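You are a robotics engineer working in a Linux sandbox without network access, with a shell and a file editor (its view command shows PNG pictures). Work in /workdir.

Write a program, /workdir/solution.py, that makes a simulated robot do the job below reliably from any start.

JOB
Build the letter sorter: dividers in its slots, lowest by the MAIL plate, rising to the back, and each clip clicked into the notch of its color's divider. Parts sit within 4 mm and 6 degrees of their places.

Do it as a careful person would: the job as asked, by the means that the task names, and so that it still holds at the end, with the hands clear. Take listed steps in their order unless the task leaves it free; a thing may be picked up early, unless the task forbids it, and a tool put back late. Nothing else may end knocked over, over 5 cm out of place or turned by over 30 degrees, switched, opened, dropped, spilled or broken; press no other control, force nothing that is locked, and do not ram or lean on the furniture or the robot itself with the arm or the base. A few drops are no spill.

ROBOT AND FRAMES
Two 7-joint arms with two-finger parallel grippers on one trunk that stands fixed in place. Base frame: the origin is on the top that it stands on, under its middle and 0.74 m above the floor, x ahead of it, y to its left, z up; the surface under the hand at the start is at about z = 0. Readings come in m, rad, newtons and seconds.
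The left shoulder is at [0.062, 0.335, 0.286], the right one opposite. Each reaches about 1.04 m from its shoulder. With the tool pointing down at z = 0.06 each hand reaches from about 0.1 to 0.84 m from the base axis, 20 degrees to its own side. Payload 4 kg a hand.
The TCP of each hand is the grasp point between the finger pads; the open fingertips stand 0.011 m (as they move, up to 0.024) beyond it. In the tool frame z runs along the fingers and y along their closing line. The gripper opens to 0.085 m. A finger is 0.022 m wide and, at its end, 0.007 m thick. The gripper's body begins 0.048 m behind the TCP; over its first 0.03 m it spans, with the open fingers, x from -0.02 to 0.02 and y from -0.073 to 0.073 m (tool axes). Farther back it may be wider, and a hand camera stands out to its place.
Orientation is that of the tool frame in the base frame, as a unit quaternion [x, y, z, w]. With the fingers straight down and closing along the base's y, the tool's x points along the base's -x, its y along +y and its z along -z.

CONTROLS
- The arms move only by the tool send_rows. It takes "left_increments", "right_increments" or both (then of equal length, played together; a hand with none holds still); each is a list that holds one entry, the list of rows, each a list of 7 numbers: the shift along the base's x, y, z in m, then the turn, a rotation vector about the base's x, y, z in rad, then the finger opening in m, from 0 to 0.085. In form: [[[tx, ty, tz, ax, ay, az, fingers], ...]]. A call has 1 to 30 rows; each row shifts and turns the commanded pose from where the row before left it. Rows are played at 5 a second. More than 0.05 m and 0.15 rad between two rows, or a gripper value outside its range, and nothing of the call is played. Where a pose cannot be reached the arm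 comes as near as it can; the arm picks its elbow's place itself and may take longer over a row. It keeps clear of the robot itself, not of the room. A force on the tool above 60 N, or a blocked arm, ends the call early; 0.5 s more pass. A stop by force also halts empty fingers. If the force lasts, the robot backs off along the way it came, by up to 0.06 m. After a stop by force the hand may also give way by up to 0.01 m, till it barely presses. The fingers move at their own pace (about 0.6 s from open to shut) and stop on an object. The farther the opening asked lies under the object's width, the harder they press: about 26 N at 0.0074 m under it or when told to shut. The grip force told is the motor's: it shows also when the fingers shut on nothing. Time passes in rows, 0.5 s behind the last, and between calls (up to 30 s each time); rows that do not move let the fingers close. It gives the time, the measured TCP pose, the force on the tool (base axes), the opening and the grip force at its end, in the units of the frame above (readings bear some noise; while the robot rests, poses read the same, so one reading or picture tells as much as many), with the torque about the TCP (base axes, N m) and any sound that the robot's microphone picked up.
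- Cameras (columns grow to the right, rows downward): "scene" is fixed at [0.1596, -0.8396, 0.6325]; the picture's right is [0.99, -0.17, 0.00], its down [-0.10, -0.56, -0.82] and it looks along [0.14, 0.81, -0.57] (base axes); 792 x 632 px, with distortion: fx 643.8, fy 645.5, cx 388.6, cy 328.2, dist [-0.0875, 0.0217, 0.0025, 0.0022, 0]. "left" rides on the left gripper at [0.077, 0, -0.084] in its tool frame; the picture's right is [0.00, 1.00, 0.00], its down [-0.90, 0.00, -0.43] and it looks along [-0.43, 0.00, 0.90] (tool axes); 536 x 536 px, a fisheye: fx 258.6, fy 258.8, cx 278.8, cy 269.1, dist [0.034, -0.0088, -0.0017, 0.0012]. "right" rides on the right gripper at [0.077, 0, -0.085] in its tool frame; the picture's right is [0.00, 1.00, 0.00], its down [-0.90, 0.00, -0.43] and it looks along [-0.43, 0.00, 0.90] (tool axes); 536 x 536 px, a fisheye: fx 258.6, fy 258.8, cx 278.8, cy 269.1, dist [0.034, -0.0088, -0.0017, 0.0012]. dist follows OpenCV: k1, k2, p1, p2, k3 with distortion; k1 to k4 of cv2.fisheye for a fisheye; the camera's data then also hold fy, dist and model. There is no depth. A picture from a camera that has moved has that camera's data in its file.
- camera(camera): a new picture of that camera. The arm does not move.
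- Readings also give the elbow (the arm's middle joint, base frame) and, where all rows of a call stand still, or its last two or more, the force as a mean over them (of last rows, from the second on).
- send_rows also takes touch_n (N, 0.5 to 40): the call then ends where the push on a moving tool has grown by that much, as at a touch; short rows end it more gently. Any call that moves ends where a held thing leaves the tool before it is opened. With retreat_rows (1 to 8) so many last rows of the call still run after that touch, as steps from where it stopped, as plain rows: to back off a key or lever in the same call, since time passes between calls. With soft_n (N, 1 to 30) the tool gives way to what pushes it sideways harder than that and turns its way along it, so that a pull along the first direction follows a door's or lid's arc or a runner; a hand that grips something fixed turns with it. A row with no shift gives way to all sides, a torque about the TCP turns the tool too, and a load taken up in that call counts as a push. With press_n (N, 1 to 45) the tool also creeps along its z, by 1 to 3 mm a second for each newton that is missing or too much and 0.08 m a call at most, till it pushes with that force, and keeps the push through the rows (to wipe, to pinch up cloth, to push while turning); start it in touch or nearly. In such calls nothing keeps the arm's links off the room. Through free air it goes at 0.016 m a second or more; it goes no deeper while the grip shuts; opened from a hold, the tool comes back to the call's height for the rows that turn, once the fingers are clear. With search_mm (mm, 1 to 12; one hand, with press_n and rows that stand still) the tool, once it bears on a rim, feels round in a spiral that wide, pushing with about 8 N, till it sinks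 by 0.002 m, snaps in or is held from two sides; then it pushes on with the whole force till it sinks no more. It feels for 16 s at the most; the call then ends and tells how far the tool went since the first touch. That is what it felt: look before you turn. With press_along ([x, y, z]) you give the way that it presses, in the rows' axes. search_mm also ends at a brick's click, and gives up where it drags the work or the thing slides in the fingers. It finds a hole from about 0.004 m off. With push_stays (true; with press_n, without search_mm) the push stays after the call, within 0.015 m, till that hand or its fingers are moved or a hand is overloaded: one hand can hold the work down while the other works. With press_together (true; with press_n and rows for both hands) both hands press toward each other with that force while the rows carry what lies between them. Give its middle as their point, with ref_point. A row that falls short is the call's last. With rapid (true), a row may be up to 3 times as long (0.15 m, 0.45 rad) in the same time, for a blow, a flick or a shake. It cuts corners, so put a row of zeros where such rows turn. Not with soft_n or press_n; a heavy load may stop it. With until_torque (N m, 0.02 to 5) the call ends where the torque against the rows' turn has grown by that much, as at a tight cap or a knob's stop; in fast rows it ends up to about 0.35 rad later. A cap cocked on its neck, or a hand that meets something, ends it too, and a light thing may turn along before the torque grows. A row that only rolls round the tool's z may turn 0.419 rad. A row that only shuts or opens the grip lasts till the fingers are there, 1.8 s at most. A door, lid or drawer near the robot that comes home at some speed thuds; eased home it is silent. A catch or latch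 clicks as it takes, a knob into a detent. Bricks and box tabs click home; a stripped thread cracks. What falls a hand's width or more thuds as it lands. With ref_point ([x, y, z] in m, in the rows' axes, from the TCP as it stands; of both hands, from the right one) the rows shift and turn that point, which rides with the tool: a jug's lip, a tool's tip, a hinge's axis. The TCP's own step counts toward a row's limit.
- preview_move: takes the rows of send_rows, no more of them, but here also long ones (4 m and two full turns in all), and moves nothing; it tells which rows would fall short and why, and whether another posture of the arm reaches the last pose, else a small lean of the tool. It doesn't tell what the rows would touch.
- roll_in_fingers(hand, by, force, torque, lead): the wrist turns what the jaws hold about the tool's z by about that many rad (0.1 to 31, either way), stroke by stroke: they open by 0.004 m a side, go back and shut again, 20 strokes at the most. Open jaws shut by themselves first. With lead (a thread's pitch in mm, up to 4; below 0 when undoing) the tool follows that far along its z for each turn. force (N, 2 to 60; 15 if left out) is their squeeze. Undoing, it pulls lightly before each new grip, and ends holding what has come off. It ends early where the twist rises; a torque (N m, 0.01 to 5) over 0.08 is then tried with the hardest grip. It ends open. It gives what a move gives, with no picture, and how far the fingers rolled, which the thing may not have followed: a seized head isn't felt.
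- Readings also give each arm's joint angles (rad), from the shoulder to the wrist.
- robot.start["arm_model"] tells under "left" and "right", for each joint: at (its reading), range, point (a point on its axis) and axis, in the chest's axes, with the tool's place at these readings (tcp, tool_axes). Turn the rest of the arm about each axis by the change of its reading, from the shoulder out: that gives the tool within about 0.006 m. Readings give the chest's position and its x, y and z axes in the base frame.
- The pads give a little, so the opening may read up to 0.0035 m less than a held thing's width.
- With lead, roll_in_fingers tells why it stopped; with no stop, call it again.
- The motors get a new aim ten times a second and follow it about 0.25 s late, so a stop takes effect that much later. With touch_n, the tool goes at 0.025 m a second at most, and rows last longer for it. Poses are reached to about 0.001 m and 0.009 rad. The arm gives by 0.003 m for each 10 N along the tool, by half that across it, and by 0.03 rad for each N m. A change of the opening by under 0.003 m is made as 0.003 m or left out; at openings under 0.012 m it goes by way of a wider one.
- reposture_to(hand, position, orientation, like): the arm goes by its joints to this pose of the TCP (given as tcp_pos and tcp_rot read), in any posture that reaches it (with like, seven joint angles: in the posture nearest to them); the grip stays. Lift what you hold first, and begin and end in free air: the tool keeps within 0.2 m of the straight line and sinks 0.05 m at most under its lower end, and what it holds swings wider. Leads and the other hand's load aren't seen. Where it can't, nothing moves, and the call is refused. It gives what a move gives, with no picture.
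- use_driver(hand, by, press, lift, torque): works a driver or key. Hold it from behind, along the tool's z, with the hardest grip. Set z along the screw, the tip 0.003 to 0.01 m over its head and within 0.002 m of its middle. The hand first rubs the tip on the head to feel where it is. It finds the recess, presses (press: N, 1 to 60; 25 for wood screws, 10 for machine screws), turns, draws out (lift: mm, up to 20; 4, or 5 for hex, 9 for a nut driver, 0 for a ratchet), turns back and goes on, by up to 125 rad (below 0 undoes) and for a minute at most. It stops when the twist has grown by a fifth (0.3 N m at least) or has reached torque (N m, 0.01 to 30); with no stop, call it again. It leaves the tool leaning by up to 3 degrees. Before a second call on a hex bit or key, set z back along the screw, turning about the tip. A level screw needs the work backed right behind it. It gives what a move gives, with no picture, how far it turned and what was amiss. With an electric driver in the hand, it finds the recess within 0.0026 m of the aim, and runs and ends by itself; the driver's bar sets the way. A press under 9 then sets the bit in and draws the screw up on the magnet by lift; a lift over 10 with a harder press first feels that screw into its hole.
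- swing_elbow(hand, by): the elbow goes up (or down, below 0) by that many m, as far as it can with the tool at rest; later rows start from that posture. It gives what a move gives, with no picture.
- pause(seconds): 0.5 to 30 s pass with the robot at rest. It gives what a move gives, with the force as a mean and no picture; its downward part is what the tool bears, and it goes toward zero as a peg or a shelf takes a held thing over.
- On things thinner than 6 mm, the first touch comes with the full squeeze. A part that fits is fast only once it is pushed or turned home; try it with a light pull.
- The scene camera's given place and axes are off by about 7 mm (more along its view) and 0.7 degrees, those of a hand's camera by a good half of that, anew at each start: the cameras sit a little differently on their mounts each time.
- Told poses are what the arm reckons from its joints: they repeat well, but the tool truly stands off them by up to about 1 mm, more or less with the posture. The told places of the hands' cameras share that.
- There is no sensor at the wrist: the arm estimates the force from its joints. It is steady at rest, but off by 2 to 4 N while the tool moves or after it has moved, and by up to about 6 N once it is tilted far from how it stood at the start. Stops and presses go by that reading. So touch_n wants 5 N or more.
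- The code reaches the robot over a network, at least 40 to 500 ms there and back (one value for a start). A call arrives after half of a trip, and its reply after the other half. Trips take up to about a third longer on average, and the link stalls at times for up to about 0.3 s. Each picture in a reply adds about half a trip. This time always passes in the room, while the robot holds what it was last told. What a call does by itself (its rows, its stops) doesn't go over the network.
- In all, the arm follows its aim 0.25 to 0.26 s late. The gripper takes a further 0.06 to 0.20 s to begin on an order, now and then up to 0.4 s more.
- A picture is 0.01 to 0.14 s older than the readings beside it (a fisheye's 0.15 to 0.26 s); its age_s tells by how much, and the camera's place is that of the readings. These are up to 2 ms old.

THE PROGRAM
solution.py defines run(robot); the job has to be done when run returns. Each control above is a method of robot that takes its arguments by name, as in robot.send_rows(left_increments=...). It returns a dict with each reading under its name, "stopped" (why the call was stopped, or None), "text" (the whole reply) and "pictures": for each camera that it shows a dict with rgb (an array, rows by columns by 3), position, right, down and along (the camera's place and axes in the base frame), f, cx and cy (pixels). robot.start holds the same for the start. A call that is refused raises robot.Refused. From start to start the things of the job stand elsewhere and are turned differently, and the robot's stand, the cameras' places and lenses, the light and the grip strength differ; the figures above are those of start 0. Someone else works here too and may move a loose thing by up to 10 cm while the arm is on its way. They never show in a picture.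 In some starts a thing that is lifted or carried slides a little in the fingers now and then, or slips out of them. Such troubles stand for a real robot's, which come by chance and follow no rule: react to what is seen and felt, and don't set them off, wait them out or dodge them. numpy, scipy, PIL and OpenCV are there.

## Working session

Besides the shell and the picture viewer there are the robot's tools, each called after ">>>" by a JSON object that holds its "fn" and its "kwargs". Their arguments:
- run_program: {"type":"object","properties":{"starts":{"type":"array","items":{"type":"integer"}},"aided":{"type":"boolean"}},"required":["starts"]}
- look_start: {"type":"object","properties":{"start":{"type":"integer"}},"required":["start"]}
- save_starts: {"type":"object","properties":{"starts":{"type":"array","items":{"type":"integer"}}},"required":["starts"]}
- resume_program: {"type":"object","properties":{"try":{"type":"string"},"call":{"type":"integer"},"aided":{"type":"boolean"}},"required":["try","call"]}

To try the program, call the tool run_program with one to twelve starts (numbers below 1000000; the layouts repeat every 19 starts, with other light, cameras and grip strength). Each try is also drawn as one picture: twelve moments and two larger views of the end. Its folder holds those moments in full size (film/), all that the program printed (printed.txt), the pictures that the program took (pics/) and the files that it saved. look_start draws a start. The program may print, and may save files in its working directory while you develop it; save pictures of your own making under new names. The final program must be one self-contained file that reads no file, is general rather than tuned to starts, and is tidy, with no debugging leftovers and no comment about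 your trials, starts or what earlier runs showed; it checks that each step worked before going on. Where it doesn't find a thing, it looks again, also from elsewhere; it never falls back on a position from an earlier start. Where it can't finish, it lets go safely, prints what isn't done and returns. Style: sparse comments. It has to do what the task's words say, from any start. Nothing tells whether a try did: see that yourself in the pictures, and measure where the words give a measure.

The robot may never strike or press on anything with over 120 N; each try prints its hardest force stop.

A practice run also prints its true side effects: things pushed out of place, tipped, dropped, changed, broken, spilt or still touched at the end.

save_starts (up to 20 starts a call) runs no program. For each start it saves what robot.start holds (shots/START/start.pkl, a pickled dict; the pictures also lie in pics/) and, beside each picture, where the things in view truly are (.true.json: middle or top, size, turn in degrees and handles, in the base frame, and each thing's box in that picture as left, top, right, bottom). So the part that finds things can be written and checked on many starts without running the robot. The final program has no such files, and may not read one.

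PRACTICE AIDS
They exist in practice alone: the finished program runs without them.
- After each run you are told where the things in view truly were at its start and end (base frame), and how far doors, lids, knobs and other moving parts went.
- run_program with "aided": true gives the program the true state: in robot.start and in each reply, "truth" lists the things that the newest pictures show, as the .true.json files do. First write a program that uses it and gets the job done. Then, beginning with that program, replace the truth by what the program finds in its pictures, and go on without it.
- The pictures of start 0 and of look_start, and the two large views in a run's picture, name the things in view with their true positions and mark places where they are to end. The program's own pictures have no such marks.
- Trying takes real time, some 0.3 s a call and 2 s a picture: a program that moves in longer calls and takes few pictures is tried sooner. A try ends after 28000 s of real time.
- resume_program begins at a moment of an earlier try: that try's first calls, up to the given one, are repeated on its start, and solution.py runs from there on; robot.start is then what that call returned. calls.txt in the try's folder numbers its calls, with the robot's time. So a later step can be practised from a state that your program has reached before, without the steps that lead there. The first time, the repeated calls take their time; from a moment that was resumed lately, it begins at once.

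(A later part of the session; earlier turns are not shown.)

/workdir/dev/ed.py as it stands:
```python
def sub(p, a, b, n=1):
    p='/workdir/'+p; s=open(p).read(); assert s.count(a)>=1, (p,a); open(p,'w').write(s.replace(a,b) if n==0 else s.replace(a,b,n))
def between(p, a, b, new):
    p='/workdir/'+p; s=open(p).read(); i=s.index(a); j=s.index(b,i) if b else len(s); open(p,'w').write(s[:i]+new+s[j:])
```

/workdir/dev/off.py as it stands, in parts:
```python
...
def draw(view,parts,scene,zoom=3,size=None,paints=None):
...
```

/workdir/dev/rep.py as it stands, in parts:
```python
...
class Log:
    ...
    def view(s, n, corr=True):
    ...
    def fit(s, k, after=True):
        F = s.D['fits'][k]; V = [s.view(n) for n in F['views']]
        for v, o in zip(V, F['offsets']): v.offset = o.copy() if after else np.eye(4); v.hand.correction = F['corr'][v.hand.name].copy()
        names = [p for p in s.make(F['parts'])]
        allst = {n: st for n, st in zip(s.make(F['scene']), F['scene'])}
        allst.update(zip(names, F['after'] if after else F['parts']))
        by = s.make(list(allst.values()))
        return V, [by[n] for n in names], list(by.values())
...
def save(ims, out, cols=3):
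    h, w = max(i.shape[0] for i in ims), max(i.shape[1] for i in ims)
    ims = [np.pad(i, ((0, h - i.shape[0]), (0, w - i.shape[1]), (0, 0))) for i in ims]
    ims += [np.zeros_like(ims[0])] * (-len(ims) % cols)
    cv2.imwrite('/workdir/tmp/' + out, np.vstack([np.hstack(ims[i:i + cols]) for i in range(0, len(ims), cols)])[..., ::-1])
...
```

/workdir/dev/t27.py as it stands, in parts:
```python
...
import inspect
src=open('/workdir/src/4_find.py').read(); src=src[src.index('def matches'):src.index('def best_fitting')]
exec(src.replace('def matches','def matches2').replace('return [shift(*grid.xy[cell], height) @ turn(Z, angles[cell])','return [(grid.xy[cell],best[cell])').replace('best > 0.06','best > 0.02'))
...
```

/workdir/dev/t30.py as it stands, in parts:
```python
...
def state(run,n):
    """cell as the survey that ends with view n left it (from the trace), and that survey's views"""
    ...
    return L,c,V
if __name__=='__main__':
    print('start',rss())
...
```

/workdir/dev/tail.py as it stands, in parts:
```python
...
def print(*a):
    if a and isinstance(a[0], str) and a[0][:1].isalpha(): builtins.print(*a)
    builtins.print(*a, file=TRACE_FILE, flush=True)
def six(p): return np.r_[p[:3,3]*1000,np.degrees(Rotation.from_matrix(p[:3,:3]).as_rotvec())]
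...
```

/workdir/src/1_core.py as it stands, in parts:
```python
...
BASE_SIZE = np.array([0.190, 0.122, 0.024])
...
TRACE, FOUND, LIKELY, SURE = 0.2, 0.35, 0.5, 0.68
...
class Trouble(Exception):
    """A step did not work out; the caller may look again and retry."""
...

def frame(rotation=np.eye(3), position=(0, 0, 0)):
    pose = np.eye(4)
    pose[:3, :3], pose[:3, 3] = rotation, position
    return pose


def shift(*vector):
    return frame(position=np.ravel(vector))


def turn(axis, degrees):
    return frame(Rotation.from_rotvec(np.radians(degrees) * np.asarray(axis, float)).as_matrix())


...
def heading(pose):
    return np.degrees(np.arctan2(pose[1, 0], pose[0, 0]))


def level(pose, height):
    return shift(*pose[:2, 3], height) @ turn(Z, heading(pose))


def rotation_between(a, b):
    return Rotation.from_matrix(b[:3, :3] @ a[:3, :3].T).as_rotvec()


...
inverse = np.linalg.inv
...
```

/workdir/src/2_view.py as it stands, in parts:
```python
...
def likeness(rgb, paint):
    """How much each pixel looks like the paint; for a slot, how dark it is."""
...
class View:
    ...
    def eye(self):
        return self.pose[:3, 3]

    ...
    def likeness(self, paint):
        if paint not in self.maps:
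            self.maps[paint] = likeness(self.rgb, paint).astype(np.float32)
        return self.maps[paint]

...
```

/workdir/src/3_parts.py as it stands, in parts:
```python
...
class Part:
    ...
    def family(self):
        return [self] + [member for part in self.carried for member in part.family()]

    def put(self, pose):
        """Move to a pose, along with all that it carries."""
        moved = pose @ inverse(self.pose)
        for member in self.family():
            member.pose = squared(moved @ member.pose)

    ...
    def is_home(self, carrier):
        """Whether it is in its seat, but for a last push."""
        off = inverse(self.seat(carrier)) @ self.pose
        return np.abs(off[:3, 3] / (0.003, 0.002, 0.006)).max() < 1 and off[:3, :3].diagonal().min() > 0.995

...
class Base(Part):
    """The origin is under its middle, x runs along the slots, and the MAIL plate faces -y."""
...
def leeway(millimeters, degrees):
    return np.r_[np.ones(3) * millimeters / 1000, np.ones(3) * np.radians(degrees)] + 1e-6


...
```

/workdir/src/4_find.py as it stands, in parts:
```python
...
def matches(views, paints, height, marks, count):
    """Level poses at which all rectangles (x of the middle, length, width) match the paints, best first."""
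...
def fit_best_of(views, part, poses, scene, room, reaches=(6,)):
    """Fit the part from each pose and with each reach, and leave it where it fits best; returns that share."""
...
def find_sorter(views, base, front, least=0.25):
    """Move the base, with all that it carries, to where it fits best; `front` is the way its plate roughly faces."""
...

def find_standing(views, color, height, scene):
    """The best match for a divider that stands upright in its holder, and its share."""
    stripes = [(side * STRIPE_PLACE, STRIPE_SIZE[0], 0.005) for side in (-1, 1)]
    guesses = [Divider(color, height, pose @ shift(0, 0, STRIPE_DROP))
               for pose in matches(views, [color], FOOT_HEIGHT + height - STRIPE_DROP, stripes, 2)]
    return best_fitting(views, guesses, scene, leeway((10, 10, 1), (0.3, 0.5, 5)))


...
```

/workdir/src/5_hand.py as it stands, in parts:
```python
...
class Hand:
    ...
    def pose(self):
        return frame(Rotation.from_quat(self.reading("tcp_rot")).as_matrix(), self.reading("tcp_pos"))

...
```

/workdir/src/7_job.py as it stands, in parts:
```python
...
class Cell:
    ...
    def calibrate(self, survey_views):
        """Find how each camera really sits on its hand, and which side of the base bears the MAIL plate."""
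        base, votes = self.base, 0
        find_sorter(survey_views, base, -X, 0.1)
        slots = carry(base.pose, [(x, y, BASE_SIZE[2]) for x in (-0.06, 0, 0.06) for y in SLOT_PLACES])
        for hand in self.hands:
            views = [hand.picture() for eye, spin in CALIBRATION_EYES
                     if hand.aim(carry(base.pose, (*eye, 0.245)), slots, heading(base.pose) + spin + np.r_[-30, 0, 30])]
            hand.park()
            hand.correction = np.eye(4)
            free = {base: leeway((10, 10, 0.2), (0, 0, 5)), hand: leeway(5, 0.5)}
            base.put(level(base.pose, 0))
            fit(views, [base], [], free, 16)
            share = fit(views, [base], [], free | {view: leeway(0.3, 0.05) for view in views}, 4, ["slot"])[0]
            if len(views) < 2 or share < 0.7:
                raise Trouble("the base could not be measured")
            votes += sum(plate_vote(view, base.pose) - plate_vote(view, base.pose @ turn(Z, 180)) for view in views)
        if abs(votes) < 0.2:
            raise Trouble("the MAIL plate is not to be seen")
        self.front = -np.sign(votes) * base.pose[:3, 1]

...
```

View /workdir/runs/032_start37/film.png

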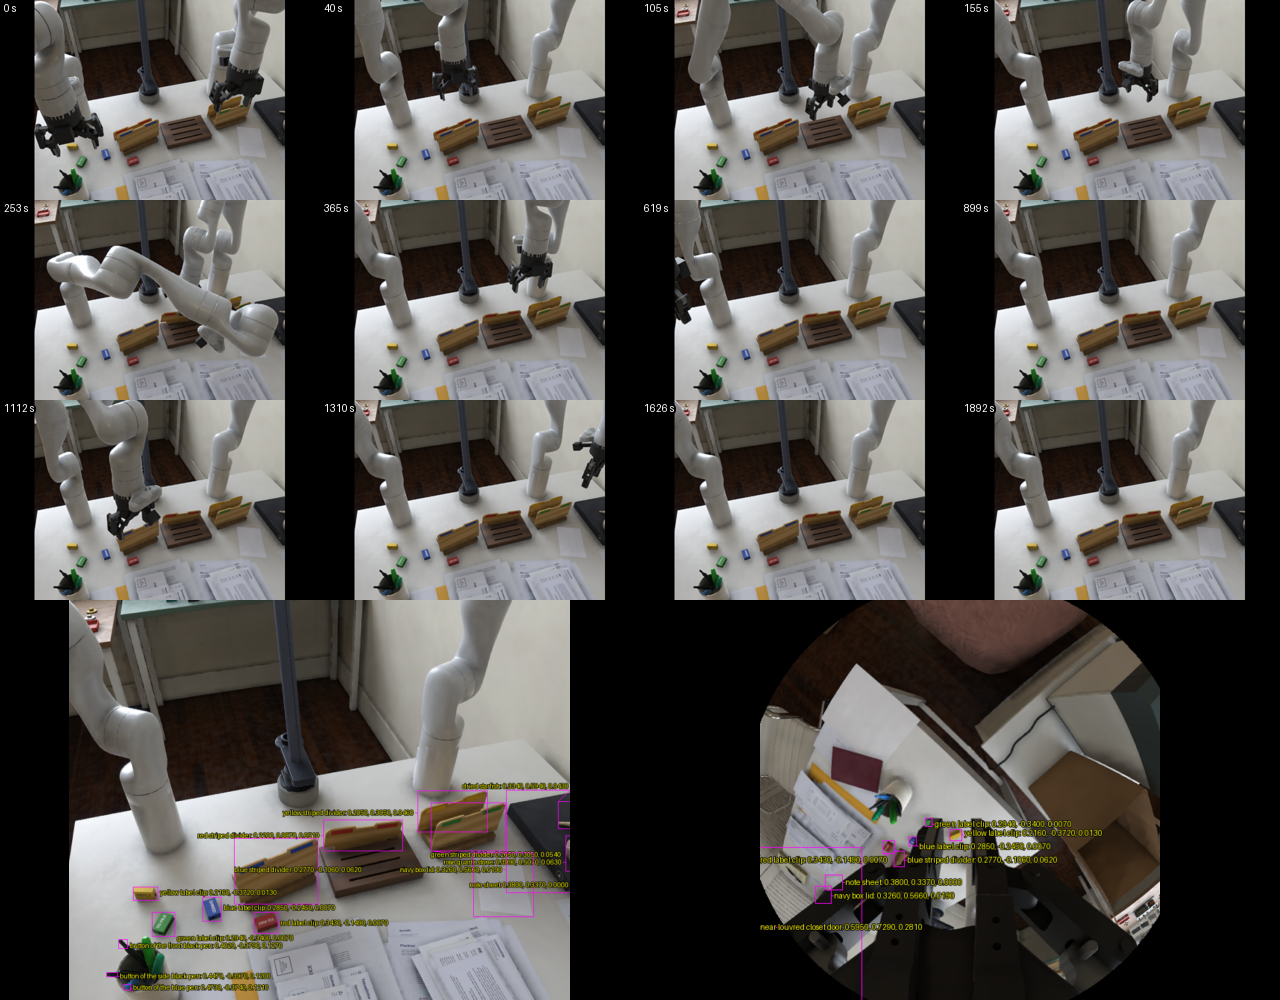

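```bash
cd /workdir/dev && cat > t55.py <<'EOF'
exec(open('rep.py').read())
L=Log('032_start37'); c=L.cell; D=L.D['views']
for n in range(17): print(n,D[n]['hand'],np.round(D[n]['pic']['position'],3))
for h in c.hands: h.correction=np.eye(4)
V=[L.view(n,False) for n in range(17)]
base=c.base; find_sorter(V[:9],base,-X,0.1); print(np.round(base.pose[:3,3]*1000,1),heading(base.pose))
ims=[]
h=c.hands[0]; views=[v for v in V[9:] if v.hand is h]
ims+=[np.ascontiguousarray(draw(v,[base],[],2,400)) for v in views]
free = {base: leeway((10, 10, 0.2), (0, 0, 5)), h: leeway(5, 0.5)}
base.put(level(base.pose, 0))
print(fit(views, [base], [], free, 16), six(h.correction), np.round(base.pose[:3,3]*1000,1),heading(base.pose))
print(fit(views, [base], [], free | {view: leeway(0.3, 0.05) for view in views}, 4, ["slot"]), six(h.correction), np.round(base.pose[:3,3]*1000,1),heading(base.pose))
ims+=[np.ascontiguousarray(draw(v,[base],[],2,400)) for v in views]
save(ims,'a.png',len(views))
EOF
python t55.py; grep -h "calibrated" ../runs/03[2]*/trace.txt ../runs/02[3-8]*/trace.txt | cut -c1-130
```

```text
0 right [ 0.45 -0.42  0.35]
1 right [ 0.25 -0.42  0.35]
2 right [ 0.3  -0.25  0.35]
3 right [ 0.45 -0.14  0.35]
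4 right [ 0.19 -0.1   0.35]
5 left [0.45 0.42 0.35]
6 left [0.27 0.38 0.35]
7 left [0.45 0.16 0.35]
8 left [0.2  0.1  0.35]
9 right [0.18 0.11 0.27]
10 right [0.26 0.18 0.27]
11 right [0.37 0.09 0.27]
12 right [0.26 0.04 0.27]
13 left [0.17 0.07 0.26]
14 left [0.24 0.15 0.27]
15 left [0.36 0.07 0.27]
16 left [0.26 0.01 0.27]
[257.8 108.   -6.1] -90.25322361186208
[np.float64(0.7616144844747799)] [-14.73   2.66   4.61  -0.33   2.83  -6.23] [251.   77.8   0. ] -83.35578235040717
[np.float64(0.8250485452492868)] [-16.65   3.36   4.11  -0.2    3.3   -6.28] [251.1  77.9   0. ] -83.19933106124668
   146 calibrated views..16 [[2.28, 0.72, -5.38, -0.29, 0.37, -0.36], [1.16, 0.92, -1.42, 0.34, -0.18, 0.63]] [-1.    0.01 -0.  ]
   133 calibrated views..16 [[1.62, 1.19, 3.88, -0.08, -0.63, 0.2], [0.52, -0.13, -2.95, -0.38, -0.27, -0.06]] [-1.  0. -0.]
   148 calibrated views..16 [[2.62, -1.52, -0.09, -0.22, 0.46, -0.1], [-0.36, -2.27, -3.07, -0.53, -0.68, 0.02]] [-1. -0. -0.]
   160 calibrated views..16 [[-16.65, 3.36, 4.11, -0.2, 3.3, -6.28], [2.97, -2.23, -11.77, -0.56, 0.3, -0.16]] [-1. -0. -0.]
   148 calibrated views..16 [[1.24, 2.2, -1.95, -0.28, 0.04, -0.34], [1.02, -3.07, -0.54, -0.34, -0.58, -0.03]] [-1. -0. -0.]
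   161 calibrated views..16 [[1.79, -2.05, 8.36, -0.8, -0.13, -0.16], [0.54, -0.84, -11.26, -0.61, -0.1, -0.0]] [-1.    0.01 -0.  
   142 calibrated views..16 [[6.8, -0.59, 2.19, -0.56, -0.16, -0.14], [0.85, -1.84, -5.24, -0.71, -0.29, -0.02]] [-1.  0. -0.]
   156 calibrated views..16 [[2.01, -0.45, -0.01, 0.01, 0.06, 0.22], [1.56, 1.55, -1.59, -0.57, 0.59, -0.54]] [-1.   -0.01 -0.  ]
   149 calibrated views..16 [[0.73, -3.21, -2.02, -0.13, 0.18, -0.04], [1.74, -3.08, 12.96, 0.1, -0.04, 0.32]] [-1.  0. -0.]
   151 calibrated views..16 [[-0.25, 2.35, -0.12, 0.21, -0.13, 0.19], [-0.87, 1.38, -8.13, -0.23, 0.23, -0.01]] [-1. -0.  0.]
   148 calibrated views..16 [[-1.91, 3.77, -6.94, -0.05, -0.12, 0.03], [5.29, -2.01, 2.07, -0.39, 0.22, -0.69]] [-1.  0. -0.]
   136 calibrated views..16 [[-1.28, 3.25, -2.82, -0.26, 0.01, -0.28], [0.87, 4.14, 2.7, -0.0, -0.23, -0.07]] [-1.  0. -0.]
   133 calibrated views..16 [[-0.07, -1.76, 2.67, -0.41, 0.24, 0.2], [3.17, -3.19, 2.18, -0.35, 0.15, 0.28]] [-1. -0. -0.]
   153 calibrated views..16 [[-1.24, -0.67, -1.45, -0.05, -0.27, -0.17], [-1.75, -3.25, 3.78, -0.5, 0.01, -0.15]] [-1.  0. -0.]
   147 calibrated views..16 [[2.12, -0.97, -2.39, -0.11, -0.49, 0.04], [0.25, -3.12, 5.04, -0.27, 0.17, 0.07]] [-1.  0. -0.]
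   149 calibrated views..16 [[-0.07, -0.15, -6.97, -0.46, -0.23, 0.09], [3.03, -4.53, -11.76, -0.19, 0.23, -0.04]] [-1.  0. -0.]
   142 calibrated views..16 [[-0.34, -3.66, 5.98, 0.14, 0.58, -0.28], [-0.01, -4.91, -2.24, -0.57, -0.0, 0.06]] [-1.  0. -0.]
   167 calibrated views..16 [[-2.42, 1.54, 8.53, 0.21, 0.21, -0.23], [-0.16, -2.54, -9.13, -0.62, -0.04, -0.37]] [-1. -0. -0.]
   151 calibrated views..16 [[-3.76, 5.43, 2.09, 0.31, 0.05, -0.3], [4.18, -1.04, -3.81, -0.53, -0.08, 0.17]] [-1.  0. -0.]
   143 calibrated views..16 [[-3.58, -2.66, 5.67, -0.36, 0.33, -0.15], [0.43, 3.03, 6.91, 0.22, -0.02, -0.11]] [-1.    0.01 -0.  ]
   142 calibrated views..16 [[3.99, 1.17, -4.54, -0.23, -0.08, -0.7], [-1.2, -4.63, -4.82, -0.32, 0.01, 0.38]] [-1.  0. -0.]
   136 calibrated views..16 [[1.6, 1.91, -0.54, 0.21, 0.18, -0.24], [-2.11, -0.63, -2.06, -0.07, 0.12, 0.12]] [-1. -0. -0.]
   146 calibrated views..16 [[-2.5, 3.3, -6.89, -0.15, 0.03, -0.11], [5.04, -2.4, 1.92, -0.48, 0.32, -0.8]] [-1.  0. -0.]
   134 calibrated views..16 [[-1.4, 3.49, -3.01, -0.19, 0.07, -0.59], [-0.3, 4.89, 2.67, 0.16, 0.01, -0.1]] [-1. -0. -0.]
   131 calibrated views..16 [[0.35, -1.67, 2.81, -0.39, 0.21, 0.02], [3.36, -2.47, 2.11, -0.2, 0.14, 0.14]] [-1. -0. -0.]
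   152 calibrated views..16 [[0.0, -1.28, -1.2, -0.17, -0.51, -0.3], [-1.76, -3.49, 3.74, -0.53, 0.01, 0.02]] [-1.  0. -0.]
   146 calibrated views..16 [[1.29, -0.23, -2.52, 0.02, -0.36, 0.18], [0.54, -3.04, 5.02, -0.24, 0.15, -0.01]] [-1.  0. -0.]
   148 calibrated views..16 [[0.1, -0.62, -7.06, -0.56, -0.21, -0.09], [2.77, -4.21, -11.76, -0.12, 0.28, -0.09]] [-1.  0. -0.]
   140 calibrated views..16 [[0.11, -3.97, 6.17, 0.11, 0.53, -0.47], [0.48, -4.69, -2.42, -0.53, -0.08, -0.01]] [-1. -0. -0.]
   166 calibrated views..16 [[-2.54, 1.11, 8.51, 0.08, 0.2, 0.04], [-0.44, -2.79, -9.11, -0.66, 0.02, -0.39]] [-1. -0. -0.]
   151 calibrated views..16 [[-3.57, 5.25, 2.15, 0.3, 0.04, -0.46], [3.22, 0.1, -3.67, -0.31, 0.07, 0.18]] [-1. -0. -0.]
   143 calibrated views..16 [[-3.14, -1.61, 6.09, -0.18, 0.13, 0.14], [0.35, 2.84, 6.96, 0.18, 0.04, -0.18]] [-1.    0.01 -0.  ]
   142 calibrated views..16 [[3.75, 1.66, -4.55, -0.15, -0.03, -0.6], [-0.44, -5.15, -4.74, -0.38, -0.09, 0.25]] [-1.  0. -0.]
   134 calibrated views..16 [[1.68, 1.89, -0.56, 0.21, 0.18, -0.29], [-1.73, -0.16, -1.9, 0.04, 0.03, 0.32]] [-1.  0. -0.]
   153 calibrated views..16 [[-0.5, -1.29, -1.3, -0.18, -0.4, -0.28], [-1.94, -2.86, 3.88, -0.42, 0.1, -0.23]] [-1. -0. -0.]
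   147 calibrated views..16 [[1.95, 0.1, -2.68, 0.11, -0.47, 0.13], [-0.21, -3.18, 5.07, -0.32, 0.26, 0.12]] [-1.  0. -0.]
   141 calibrated views..16 [[0.23, -3.66, 6.26, 0.18, 0.45, -0.39], [0.12, -4.6, -2.25, -0.52, -0.02, 0.02]] [-1. -0. -0.]
   144 calibrated views..16 [[-3.42, -1.78, 5.92, -0.22, 0.21, 0.1], [0.58, 2.98, 6.93, 0.21, -0.04, -0.02]] [-1.    0.01 -0.  ]
   153 calibrated views..16 [[-0.16, -0.97, -1.16, -0.11, -0.52, 0.02], [-2.02, -3.25, 3.81, -0.51, 0.1, -0.1]] [-1.  0. -0.]
   147 calibrated views..16 [[1.84, -0.04, -2.4, 0.08, -0.41, -0.05], [-0.23, -3.02, 4.98, -0.28, 0.28, 0.11]] [-1.  0. -0.]
   141 calibrated views..16 [[0.35, -2.94, 6.36, 0.3, 0.41, -0.14], [0.32, -5.18, -2.22, -0.61, 0.02, -0.25]] [-1. -0. -0.]
   144 calibrated views..16 [[-1.39, -1.64, 6.45, -0.14, -0.23, 0.09], [0.36, 2.68, 6.73, 0.17, -0.06, 0.13]] [-1.    0.01 -0.  ]
   135 calibrated views..16 [[-1.31, 3.67, -3.02, -0.18, -0.05, -0.19], [0.34, 4.25, 2.56, 0.05, -0.11, -0.07]] [-1.  0. -0.]
   153 calibrated views..16 [[-0.18, -0.65, -1.44, -0.06, -0.48, -0.17], [-1.97, -3.29, 3.86, -0.5, 0.04, -0.03]] [-1.  0. -0.]
   147 calibrated views..16 [[2.12, -0.44, -2.52, 0.02, -0.42, -0.29], [0.11, -2.83, 5.09, -0.21, 0.26, -0.15]] [-1. -0. -0.]
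   149 calibrated views..16 [[0.08, -0.25, -6.93, -0.49, -0.21, -0.17], [3.15, -4.2, -11.82, -0.1, 0.21, -0.02]] [-1.  0. -0.]
   138 calibrated views..16 [[1.05, -3.55, 6.38, 0.14, 0.14, 0.18], [0.31, -4.99, -2.34, -0.61, -0.09, 0.11]] [-1.  0. -0.]
   151 calibrated views..16 [[-3.07, 4.95, 2.32, 0.24, -0.12, -0.26], [3.69, -0.23, -3.55, -0.37, 0.02, -0.0]] [-1. -0. -0.]
   143 calibrated views..16 [[-3.38, -1.95, 5.81, -0.19, 0.31, -0.29], [0.11, 2.89, 6.9, 0.19, 0.12, -0.19]] [-1.    0.01 -0.  ]
   135 calibrated views..16 [[1.49, 2.01, -0.55, 0.23, 0.19, -0.17], [-2.12, 0.11, -2.02, 0.06, 0.16, -0.09]] [-1. -0. -0.]
```

View /workdir/tmp/a.png

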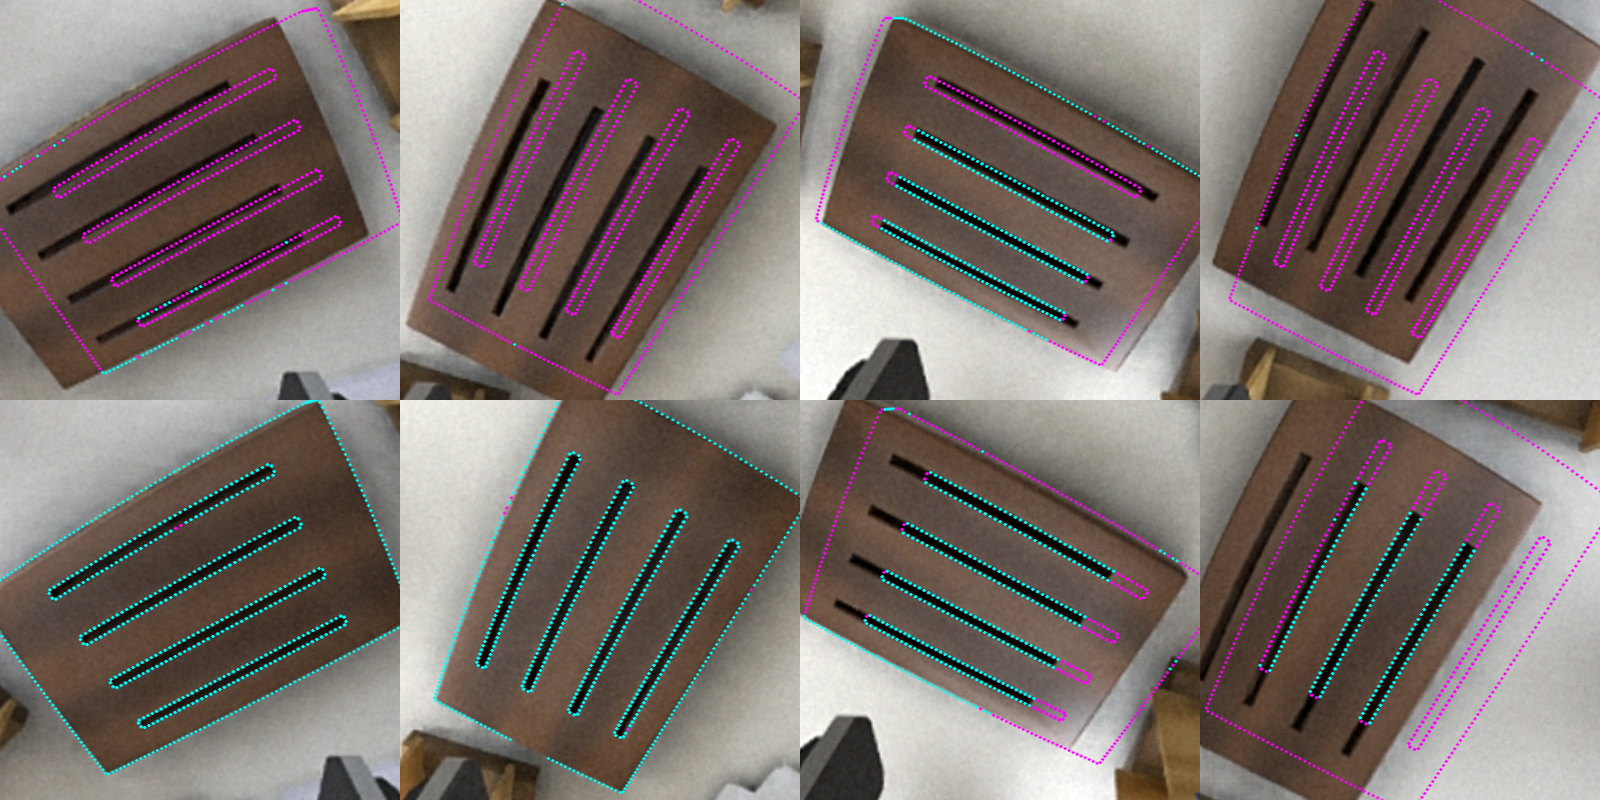

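```bash
cd /workdir && cat > /tmp/e5.py <<'EOF'
exec(open('/workdir/dev/ed.py').read())
sub('src/4_find.py','''def find_standing(''','''def fit_mount(hand, views, base):
    """Correct the place of a hand's camera by its views of the empty base; False unless every view bears it out."""
    free = {base: leeway((10, 10, 0.2), (0, 0, 5)), hand: leeway(5, 0.5)}
    peaks = matches(views, ["brown"], BASE_SIZE[2], [(0, *BASE_SIZE[:2])], 1)
    offsets = [(0, 0), (0.012, 0), (-0.012, 0), (0, 0.012), (0, -0.012)]
    for offset, guess in itertools.product(offsets, [base.pose, *peaks]):
        hand.correction = np.eye(4)
        base.put(level(guess, 0) @ turn(Z, 180 * (guess[:3, 0] @ base.pose[:3, 0] < 0)) @ shift(*offset, 0))
        fit(views, [base], [], free, 16)
        fit(views, [base], [], free | {view: leeway(0.3, 0.05) for view in views}, 4, ["slot"])
        shares = [fit([view], [base], [], {view: leeway(0, 0)}, 3)[0] for view in views]
        if min(shares) > SURE and np.linalg.norm(rotation_between(np.eye(4), hand.correction)) < np.radians(2.5):
            return True
        for view in views:
            view.offset = np.eye(4)
    hand.correction = np.eye(4)
    return False


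def find_standing(''')
between('src/7_job.py','''            hand.correction = np.eye(4)
            free = {base''','''            votes += sum(''','''            if len(views) < 3 or not fit_mount(hand, views, base):
                raise Trouble("the base could not be measured")
''')
EOF
python /tmp/e5.py && sed -n '/def calibrate/,/def locate(/p' src/7_job.py && cat dev/off.py | head -20 && cd dev && cat > t56.py <<'EOF'
exec(open('rep.py').read())
import sys,time,re
runs=sys.argv[1:]
_fit=fit; LOGF=[]
def fit(*a,**k):
    r=_fit(*a,**k); LOGF.append(round(float(r[0]),2)); return r
for run in runs:
    L=Log(run); c=L.cell; D=L.D['views']
    ks=[k for k in range(min(20,len(D))) if abs(D[k]['pic']['position'][2]-0.35)<0.02 and k<9]; ck=[k for k in range(len(ks),len(ks)+8) if D[k]['pic']['position'][2]<0.3]
    for h in c.hands: h.correction=np.eye(4)
    V={n:L.view(n,False) for n in ks+ck}
    base=c.base; LOGF.clear(); find_sorter([V[k] for k in ks],base,-X,0.1); out='%s first %s %s '%(run,np.round(base.pose[:3,3]*1000),max(LOGF))
    for h in c.hands:
        views=[V[k] for k in ck if V[k].hand is h]; LOGF.clear(); t=time.time()
        ok=fit_mount(h,views,base); old=next(v for v in D[18:] if v['hand']==h.name)['corr'] if any(v['hand']==h.name for v in D[18:]) else np.eye(4)
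        out+='| %s %d %s %s %s %.0f '%(ok,len(LOGF)//(2+len(views)),LOGF[-len(views):],np.round(six(h.correction),1),np.round(base.pose[:2,3]*1000,1),heading(base.pose))
    print(out,flush=True)
EOF
nproc; R=$(ls -d ../runs/032_* ../runs/023_* ../runs/028_* ../runs/024_* ../runs/025_* | xargs -n1 basename); echo $R | xargs -n 8 -P 4 timeout 400 python t56.py
```

```text
    def calibrate(self, survey_views):
        """Find how each camera really sits on its hand, and which side of the base bears the MAIL plate."""
        base, votes = self.base, 0
        find_sorter(survey_views, base, -X, 0.1)
        slots = carry(base.pose, [(x, y, BASE_SIZE[2]) for x in (-0.06, 0, 0.06) for y in SLOT_PLACES])
        for hand in self.hands:
            views = [hand.picture() for eye, spin in CALIBRATION_EYES
                     if hand.aim(carry(base.pose, (*eye, 0.245)), slots, heading(base.pose) + spin + np.r_[-30, 0, 30])]
            hand.park()
            if len(views) < 3 or not fit_mount(hand, views, base):
                raise Trouble("the base could not be measured")
            votes += sum(plate_vote(view, base.pose) - plate_vote(view, base.pose @ turn(Z, 180)) for view in views)
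        if abs(votes) < 0.2:
            raise Trouble("the MAIL plate is not to be seen")
        self.front = -np.sign(votes) * base.pose[:3, 1]

    def locate(self, hand, part):
import glob, pickle, sys, os, json
from cam import tile, grid
for f in sorted(glob.glob('/workdir/src/[1-8]_*.py')): exec(compile(open(f).read(),f,'exec'))
np.set_printoptions(precision=2,suppress=True,linewidth=200)
class FakeRobot:
    class Refused(Exception): pass
class FakeCell:
    def __init__(s,start):
        s.robot=FakeRobot(); s.robot.start=start; s.reply=start; s.hands=[Hand('right',s),Hand('left',s)]
def load_survey(f):
    D=pickle.load(open(f,'rb')); st=dict(D['start'],pictures=D['startpics'])
    c=FakeCell(st); H={h.name:h for h in c.hands}; V=[]
    for v in D['views']:
        c.reply=v['reply']; w=View(v['pic'],H[v['hand']]); w.tag=v['tag']; V.append(w)
    T={t['name']:t for v in D['views'] for t in v['reply'].get('truth',[])}
    T.update({t['name']:t for t in D['truth']})
    return c,V,T
SURVEYS=sorted(glob.glob('/workdir/runs/00[67]*/data.pkl'))
def u8(v): return np.clip(v.rgb*200,0,255).astype(np.uint8)
def draw(view,parts,scene,zoom=3,size=None,paints=None):
2
024_start4 first [263. 190.   5.] 0.67 | True 1 [0.97, 0.99, 0.89, 0.98] [-0.3 -3.7  6.   0.1  0.6 -0.3] [261.7 189.7] -90 | True 1 [0.97, 0.98, 0.91, 0.93] [-0.  -4.9 -2.2 -0.6 -0.   0.1] [261.8 189.6] -90 
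025_start10 first [263. 144.   1.] 0.85 | True 1 [0.98, 0.99, 0.91, 0.97] [ 0.4 -1.7  2.8 -0.4  0.2  0. ] [261.7 140.8] -90 | True 1 [0.91, 0.93, 0.89, 0.91] [ 3.4 -2.5  2.1 -0.2  0.1  0.1] [262.2 140.2] -90 
023_start30 first [210. 187.   5.] 0.71 | True 1 [0.95, 0.98, 0.89, 0.96] [ 0.7 -3.2 -2.  -0.1  0.2 -0. ] [212.3 190. ] -90 | True 1 [0.99, 0.98, 0.89, 0.9] [ 1.7 -3.1 13.   0.1 -0.   0.3] [211.7 189.9] -90 
025_start8 first [213.  41.   2.] 0.49 | True 1 [0.99, 0.99, 0.91, 0.96] [ 3.8  1.7 -4.6 -0.1 -0.  -0.6] [212.5  40.3] -90 | True 1 [0.99, 0.99, 0.93, 0.99] [-0.4 -5.2 -4.7 -0.4 -0.1  0.3] [212.1  39.6] -90 
024_start5 first [261.  44.  -1.] 0.66 | True 1 [0.99, 0.99, 0.89, 0.95] [-2.4  1.5  8.5  0.2  0.2 -0.2] [261.1  39.5] -90 | True 1 [0.99, 0.99, 0.91, 0.99] [-0.2 -2.5 -9.1 -0.6 -0.  -0.4] [261.3  39.1] -90 
025_start11 first [211. 187.   2.] 0.64 | True 1 [0.91, 0.95, 0.88, 0.92] [ 0.  -1.3 -1.2 -0.2 -0.5 -0.3] [211.6 190.2] -91 | True 1 [0.98, 0.98, 0.89, 0.93] [-1.8 -3.5  3.7 -0.5  0.   0. ] [211.7 190.4] -90 
023_start31 first [262. 144.  -6.] 0.81 | True 1 [0.99, 0.99, 0.9, 0.95] [-0.3  2.3 -0.1  0.2 -0.1  0.2] [261.7 139.9] -90 | True 1 [0.98, 0.99, 0.89, 0.94] [-0.9  1.4 -8.1 -0.2  0.2 -0. ] [261.6 139.9] -90 
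025_start9 first [262.  91.   0.] 0.93 | True 1 [0.99, 0.96, 0.91, 0.92] [ 1.7  1.9 -0.6  0.2  0.2 -0.3] [261.3  90.1] -90 | True 1 [0.99, 0.95, 0.9, 0.95] [-1.7 -0.2 -1.9  0.   0.   0.3] [261.2  89.8] -90 
025_start2 first [212. 190.   2.] 0.92 | True 1 [0.99, 0.99, 0.91, 0.95] [ 1.3 -0.2 -2.5  0.  -0.4  0.2] [212.8 189.9] -90 | True 1 [0.99, 0.99, 0.93, 0.94] [ 0.5 -3.   5.  -0.2  0.1 -0. ] [212.  190.7] -90 
024_start6 first [262. 142.  -8.] 0.71 | True 1 [0.99, 0.99, 0.91, 0.99] [-3.8  5.4  2.1  0.3  0.1 -0.3] [261. 141.] -90 | True 1 [0.97, 0.99, 0.91, 0.97] [ 4.2 -1.  -3.8 -0.5 -0.1  0.2] [261.2 140.7] -90 
024_start0 first [211.  89.  -4.] 0.57 | True 1 [0.99, 0.99, 0.92, 0.99] [-1.9  3.8 -6.9 -0.  -0.1  0. ] [211.6  90.4] -90 | True 1 [0.99, 0.99, 0.93, 0.94] [ 5.3 -2.   2.1 -0.4  0.2 -0.7] [212.  90.] -90 
028_start1 first [211.  91.  -6.] 0.4 | True 1 [0.98, 0.98, 0.92, 0.99] [-1.3  3.7 -3.  -0.2 -0.  -0.2] [212.2  90.1] -90 | True 1 [0.96, 0.98, 0.93, 0.97] [ 0.4  4.2  2.6  0.  -0.1 -0.1] [211.8  89.5] -90 
024_start7 first [212. 190.   1.] 0.74 | True 1 [0.91, 0.98, 0.89, 0.99] [-3.6 -2.7  5.7 -0.4  0.3 -0.2] [212.9 190.2] -90 | True 1 [0.99, 0.99, 0.89, 0.93] [ 0.4  3.   6.9  0.2 -0.  -0.1] [211.6 190.7] -91 
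025_start3 first [262.  38.  -3.] 0.48 | True 1 [0.99, 0.98, 0.9, 0.99] [ 0.1 -0.6 -7.1 -0.6 -0.2 -0.1] [262.1  39.9] -90 | True 1 [0.97, 0.99, 0.9, 0.96] [  2.8  -4.2 -11.8  -0.1   0.3  -0.1] [261.6  40.1] -90 
028_start7 first [212. 191.   2.] 0.75 | True 1 [0.94, 0.99, 0.88, 0.98] [-3.4 -2.   5.8 -0.2  0.3 -0.3] [213.  190.3] -90 | True 1 [0.99, 0.99, 0.89, 0.93] [ 0.1  2.9  6.9  0.2  0.1 -0.2] [211.8 190.5] -90 
028_start11 first [211. 188.   2.] 0.62 | True 1 [0.9, 0.97, 0.9, 0.9] [-0.2 -0.8 -1.4 -0.1 -0.5 -0.2] [211.6 190.3] -91 | True 1 [0.99, 0.97, 0.89, 0.94] [-2.  -3.3  3.9 -0.5  0.  -0. ] [211.7 190.2] -90 
025_start4 first [263. 189.   5.] 0.67 | True 1 [0.97, 0.98, 0.89, 0.97] [ 0.1 -4.   6.2  0.1  0.5 -0.5] [261.9 189.6] -90 | True 1 [0.96, 0.98, 0.91, 0.92] [ 0.5 -4.7 -2.4 -0.5 -0.1 -0. ] [261.9 189.4] -90 
024_start8 first [213.  41.   2.] 0.44 | True 1 [0.99, 0.99, 0.91, 0.97] [ 4.   1.2 -4.5 -0.2 -0.1 -0.7] [212.4  40.3] -90 | True 1 [0.99, 0.99, 0.93, 0.99] [-1.2 -4.6 -4.8 -0.3  0.   0.4] [212.1  39.6] -90 
028_start9 first [262.  91.   0.] 0.92 | True 1 [0.98, 0.98, 0.91, 0.92] [ 1.5  2.  -0.6  0.2  0.2 -0.2] [261.3  90.1] -90 | True 1 [0.99, 0.96, 0.9, 0.96] [-2.1  0.1 -2.   0.1  0.2 -0.1] [261.4  90. ] -90 
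028_start2 first [212. 191.   2.] 0.9 | True 1 [0.99, 0.99, 0.91, 0.96] [ 2.1 -0.4 -2.5  0.  -0.4 -0.3] [212.8 189.8] -90 | True 1 [0.99, 0.99, 0.92, 0.94] [ 0.1 -2.8  5.1 -0.2  0.3 -0.2] [212.  190.9] -90 
032_start45 first [211. 189.  -4.] 0.78 | True 1 [0.94, 0.99, 0.89, 0.95] [ 6.8 -0.6  2.2 -0.6 -0.2 -0.1] [212.4 189.5] -90 | True 1 [0.98, 0.99, 0.9, 0.92] [ 0.9 -1.8 -5.2 -0.7 -0.3 -0. ] [211.9 189.9] -90 
024_start9 first [262.  91.   0.] 0.93 | True 1 [0.99, 0.97, 0.91, 0.93] [ 1.6  1.9 -0.5  0.2  0.2 -0.2] [261.3  90. ] -90 | True 1 [0.99, 0.94, 0.9, 0.95] [-2.1 -0.6 -2.1 -0.1  0.1  0.1] [261.2  89.7] -90 
032_start32 first [262. 191.   1.] 0.72 | True 1 [0.99, 0.98, 0.9, 0.99] [ 2.3  0.7 -5.4 -0.3  0.4 -0.4] [262.2 190. ] -90 | True 1 [0.96, 0.98, 0.92, 0.98] [ 1.2  0.9 -1.4  0.3 -0.2  0.6] [261.3 190.7] -90 
028_start3 first [262.  38.  -2.] 0.46 | True 1 [0.99, 0.98, 0.9, 0.98] [ 0.1 -0.3 -6.9 -0.5 -0.2 -0.2] [262.2  40.1] -90 | True 1 [0.98, 0.99, 0.91, 0.98] [  3.1  -4.2 -11.8  -0.1   0.2  -0. ] [261.5  40.1] -90 
032_start49 first [212. 191.  -7.] 0.52 | True 1 [0.99, 0.98, 0.89, 0.98] [ 2.  -0.4 -0.   0.   0.1  0.2] [210.8 189.6] -90 | True 1 [0.97, 0.98, 0.89, 0.91] [ 1.6  1.6 -1.6 -0.6  0.6 -0.5] [211.5 190. ] -89 
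032_start34 first [261.  44.  -4.] 0.8 | True 1 [0.98, 0.97, 0.89, 0.91] [ 1.6  1.2  3.9 -0.1 -0.6  0.2] [262.6  40.7] -90 | True 1 [0.98, 0.96, 0.89, 0.92] [ 0.5 -0.1 -2.9 -0.4 -0.3 -0.1] [261.8  39.8] -90 
028_start4 first [263. 189.   4.] 0.71 | True 1 [0.99, 0.99, 0.9, 0.98] [ 1.  -3.6  6.4  0.1  0.1  0.2] [262.  189.6] -90 | True 1 [0.99, 0.98, 0.91, 0.94] [ 0.3 -5.  -2.3 -0.6 -0.1  0.1] [261.9 189.6] -90 
032_start36 first [261.  36.   1.] 0.7 | True 1 [0.99, 0.98, 0.9, 0.98] [ 2.6 -1.5 -0.1 -0.2  0.5 -0.1] [261.2  40.7] -90 | True 1 [0.97, 0.98, 0.91, 0.94] [-0.4 -2.3 -3.1 -0.5 -0.7  0. ] [260.8  40.9] -90 
028_start6 first [262. 142.  -7.] 0.7 | True 1 [0.99, 0.99, 0.9, 0.99] [-3.1  4.9  2.3  0.2 -0.1 -0.3] [261. 141.] -90 | True 1 [0.98, 0.99, 0.91, 0.95] [ 3.7 -0.2 -3.6 -0.4  0.  -0. ] [261.3 140.6] -90 
032_start37 first [258. 108.  -6.] 0.42 | True 3 [0.99, 0.98, 0.9, 0.92] [ 6.8  3.1  4.2 -0.3  0.5  0. ] [261.4  89.5] -90 | True 1 [0.96, 0.99, 0.92, 0.94] [  2.9  -2.2 -11.8  -0.6   0.3  -0.1] [261.4  90.2] -90 
032_start38 first [213.  87.   4.] 0.54 | True 1 [0.99, 0.99, 0.93, 0.99] [ 1.2  2.2 -1.9 -0.3  0.  -0.3] [211.8  89.6] -90 | True 1 [0.97, 0.99, 0.94, 0.98] [ 1.  -3.1 -0.5 -0.3 -0.6 -0. ] [212.2  89.4] -90 
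032_start40 first [209. 191.  -5.] 0.46 | True 1 [0.99, 0.93, 0.91, 0.96] [ 1.8 -2.   8.4 -0.8 -0.1 -0.2] [211.9 190.9] -90 | True 1 [0.98, 0.94, 0.9, 0.91] [  0.5  -0.8 -11.3  -0.6  -0.1  -0. ] [210.9 191.3] -90 Traceback (most recent call last):
  File "/workdir/dev/t56.py", line 8, in <module>
    L=Log(run); c=L.cell; D=L.D['views']
  File "<string>", line 5, in __init__
FileNotFoundError: [Errno 2] No such file or directory: '/workdir/runs/024_start1/log.pkl'
Traceback (most recent call last):
  File "/workdir/dev/t56.py", line 8, in <module>
    L=Log(run); c=L.cell; D=L.D['views']
  File "<string>", line 5, in __init__
FileNotFoundError: [Errno 2] No such file or directory: '/workdir/runs/025_start5/log.pkl'
Traceback (most recent call last):
  File "/workdir/dev/t56.py", line 8, in <module>
    L=Log(run); c=L.cell; D=L.D['views']
  File "<string>", line 5, in __init__
FileNotFoundError: [Errno 2] No such file or directory: '/workdir/runs/025_start0/log.pkl'
```

```bash
cd /workdir/dev && cat > t57.py <<'EOF'
exec(open('t30.py').read().split("if __name__")[0])
L,c,V=state('032_start37',34)
h=c.hands[0]; D=L.D['views']
for x in c.hands: x.correction=np.eye(4)
W=[L.view(n,False) for n in range(9,17)]
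_fit=fit
def fit(*a,**k):
    r=_fit(*a,**k); print(round(float(r[0]),2),end=' '); return r
b=Base(shift(0.2578,0.108,0)@turn(Z,-90.25))
print([np.round(p[:3,3]*1000) for p in matches(W[:4], ["brown"], BASE_SIZE[2], [(0, *BASE_SIZE[:2])], 2)])
fit_mount(c.hands[0],W[:4],b); fit_mount(c.hands[1],W[4:],b); fit=_fit; print()
base=c.base; red=c.dividers['red']
find_sorter(V,base,c.front); near=sorted(V,key=lambda view: np.linalg.norm((view.eye - base.pose[:3, 3])[:2]))
fit(near[:6], base.family(), base.family(), {view: leeway(1, 0.15) for view in near[:6]}, 4)
print(np.round(base.pose[:3,3]*1000,1))
seat=red.seat(base); red.put(seat)
print('tight',fit(near[:2],[red],base.family(),{red:leeway(0.3,0.2)},6), six(inverse(seat)@red.pose))
red.put(seat)
misses=[seat@shift(a,0,red.PERCH) for a in (-0.02,-0.012,-0.005,0.005,0.012,0.02)]
print('free',fit_best_of(near[:6],red,[seat,*misses],base.family(),leeway(2,2)), six(inverse(seat)@red.pose), red.is_home(base))
ims=[np.ascontiguousarray(draw(v,[red],base.family(),4,500)) for v in near[:3]]
cs=[x.correction.copy() for x in c.hands]
for k in (7,10):
    Vs,P,S=L.fit(k); ims+=[np.ascontiguousarray(draw(v,P,S,2,500)) for v in Vs]
ims.append((np.dstack([W[2].likeness('brown')]*3)*255).astype(np.uint8)[:500,:500])
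save(ims,'a.png',4)
EOF
python t57.py
```

```text
[array([254.,  88.,  24.]), array([-40., 158.,  24.])]
0.76 0.83 0.99 0.99 0.69 0.38 0.76 0.83 0.99 0.99 0.69 0.38 0.95 0.97 0.99 0.98 0.9 0.92 0.96 0.98 0.96 0.99 0.91 0.95 
[262.   89.5   0.4]
tight [np.float64(0.5719863879777715)] [-0.    0.06  0.02  0.02 -0.    0.05]
free 0.784540125379266 [-0.85  0.05  9.77  0.45  5.32 -0.12] False
```

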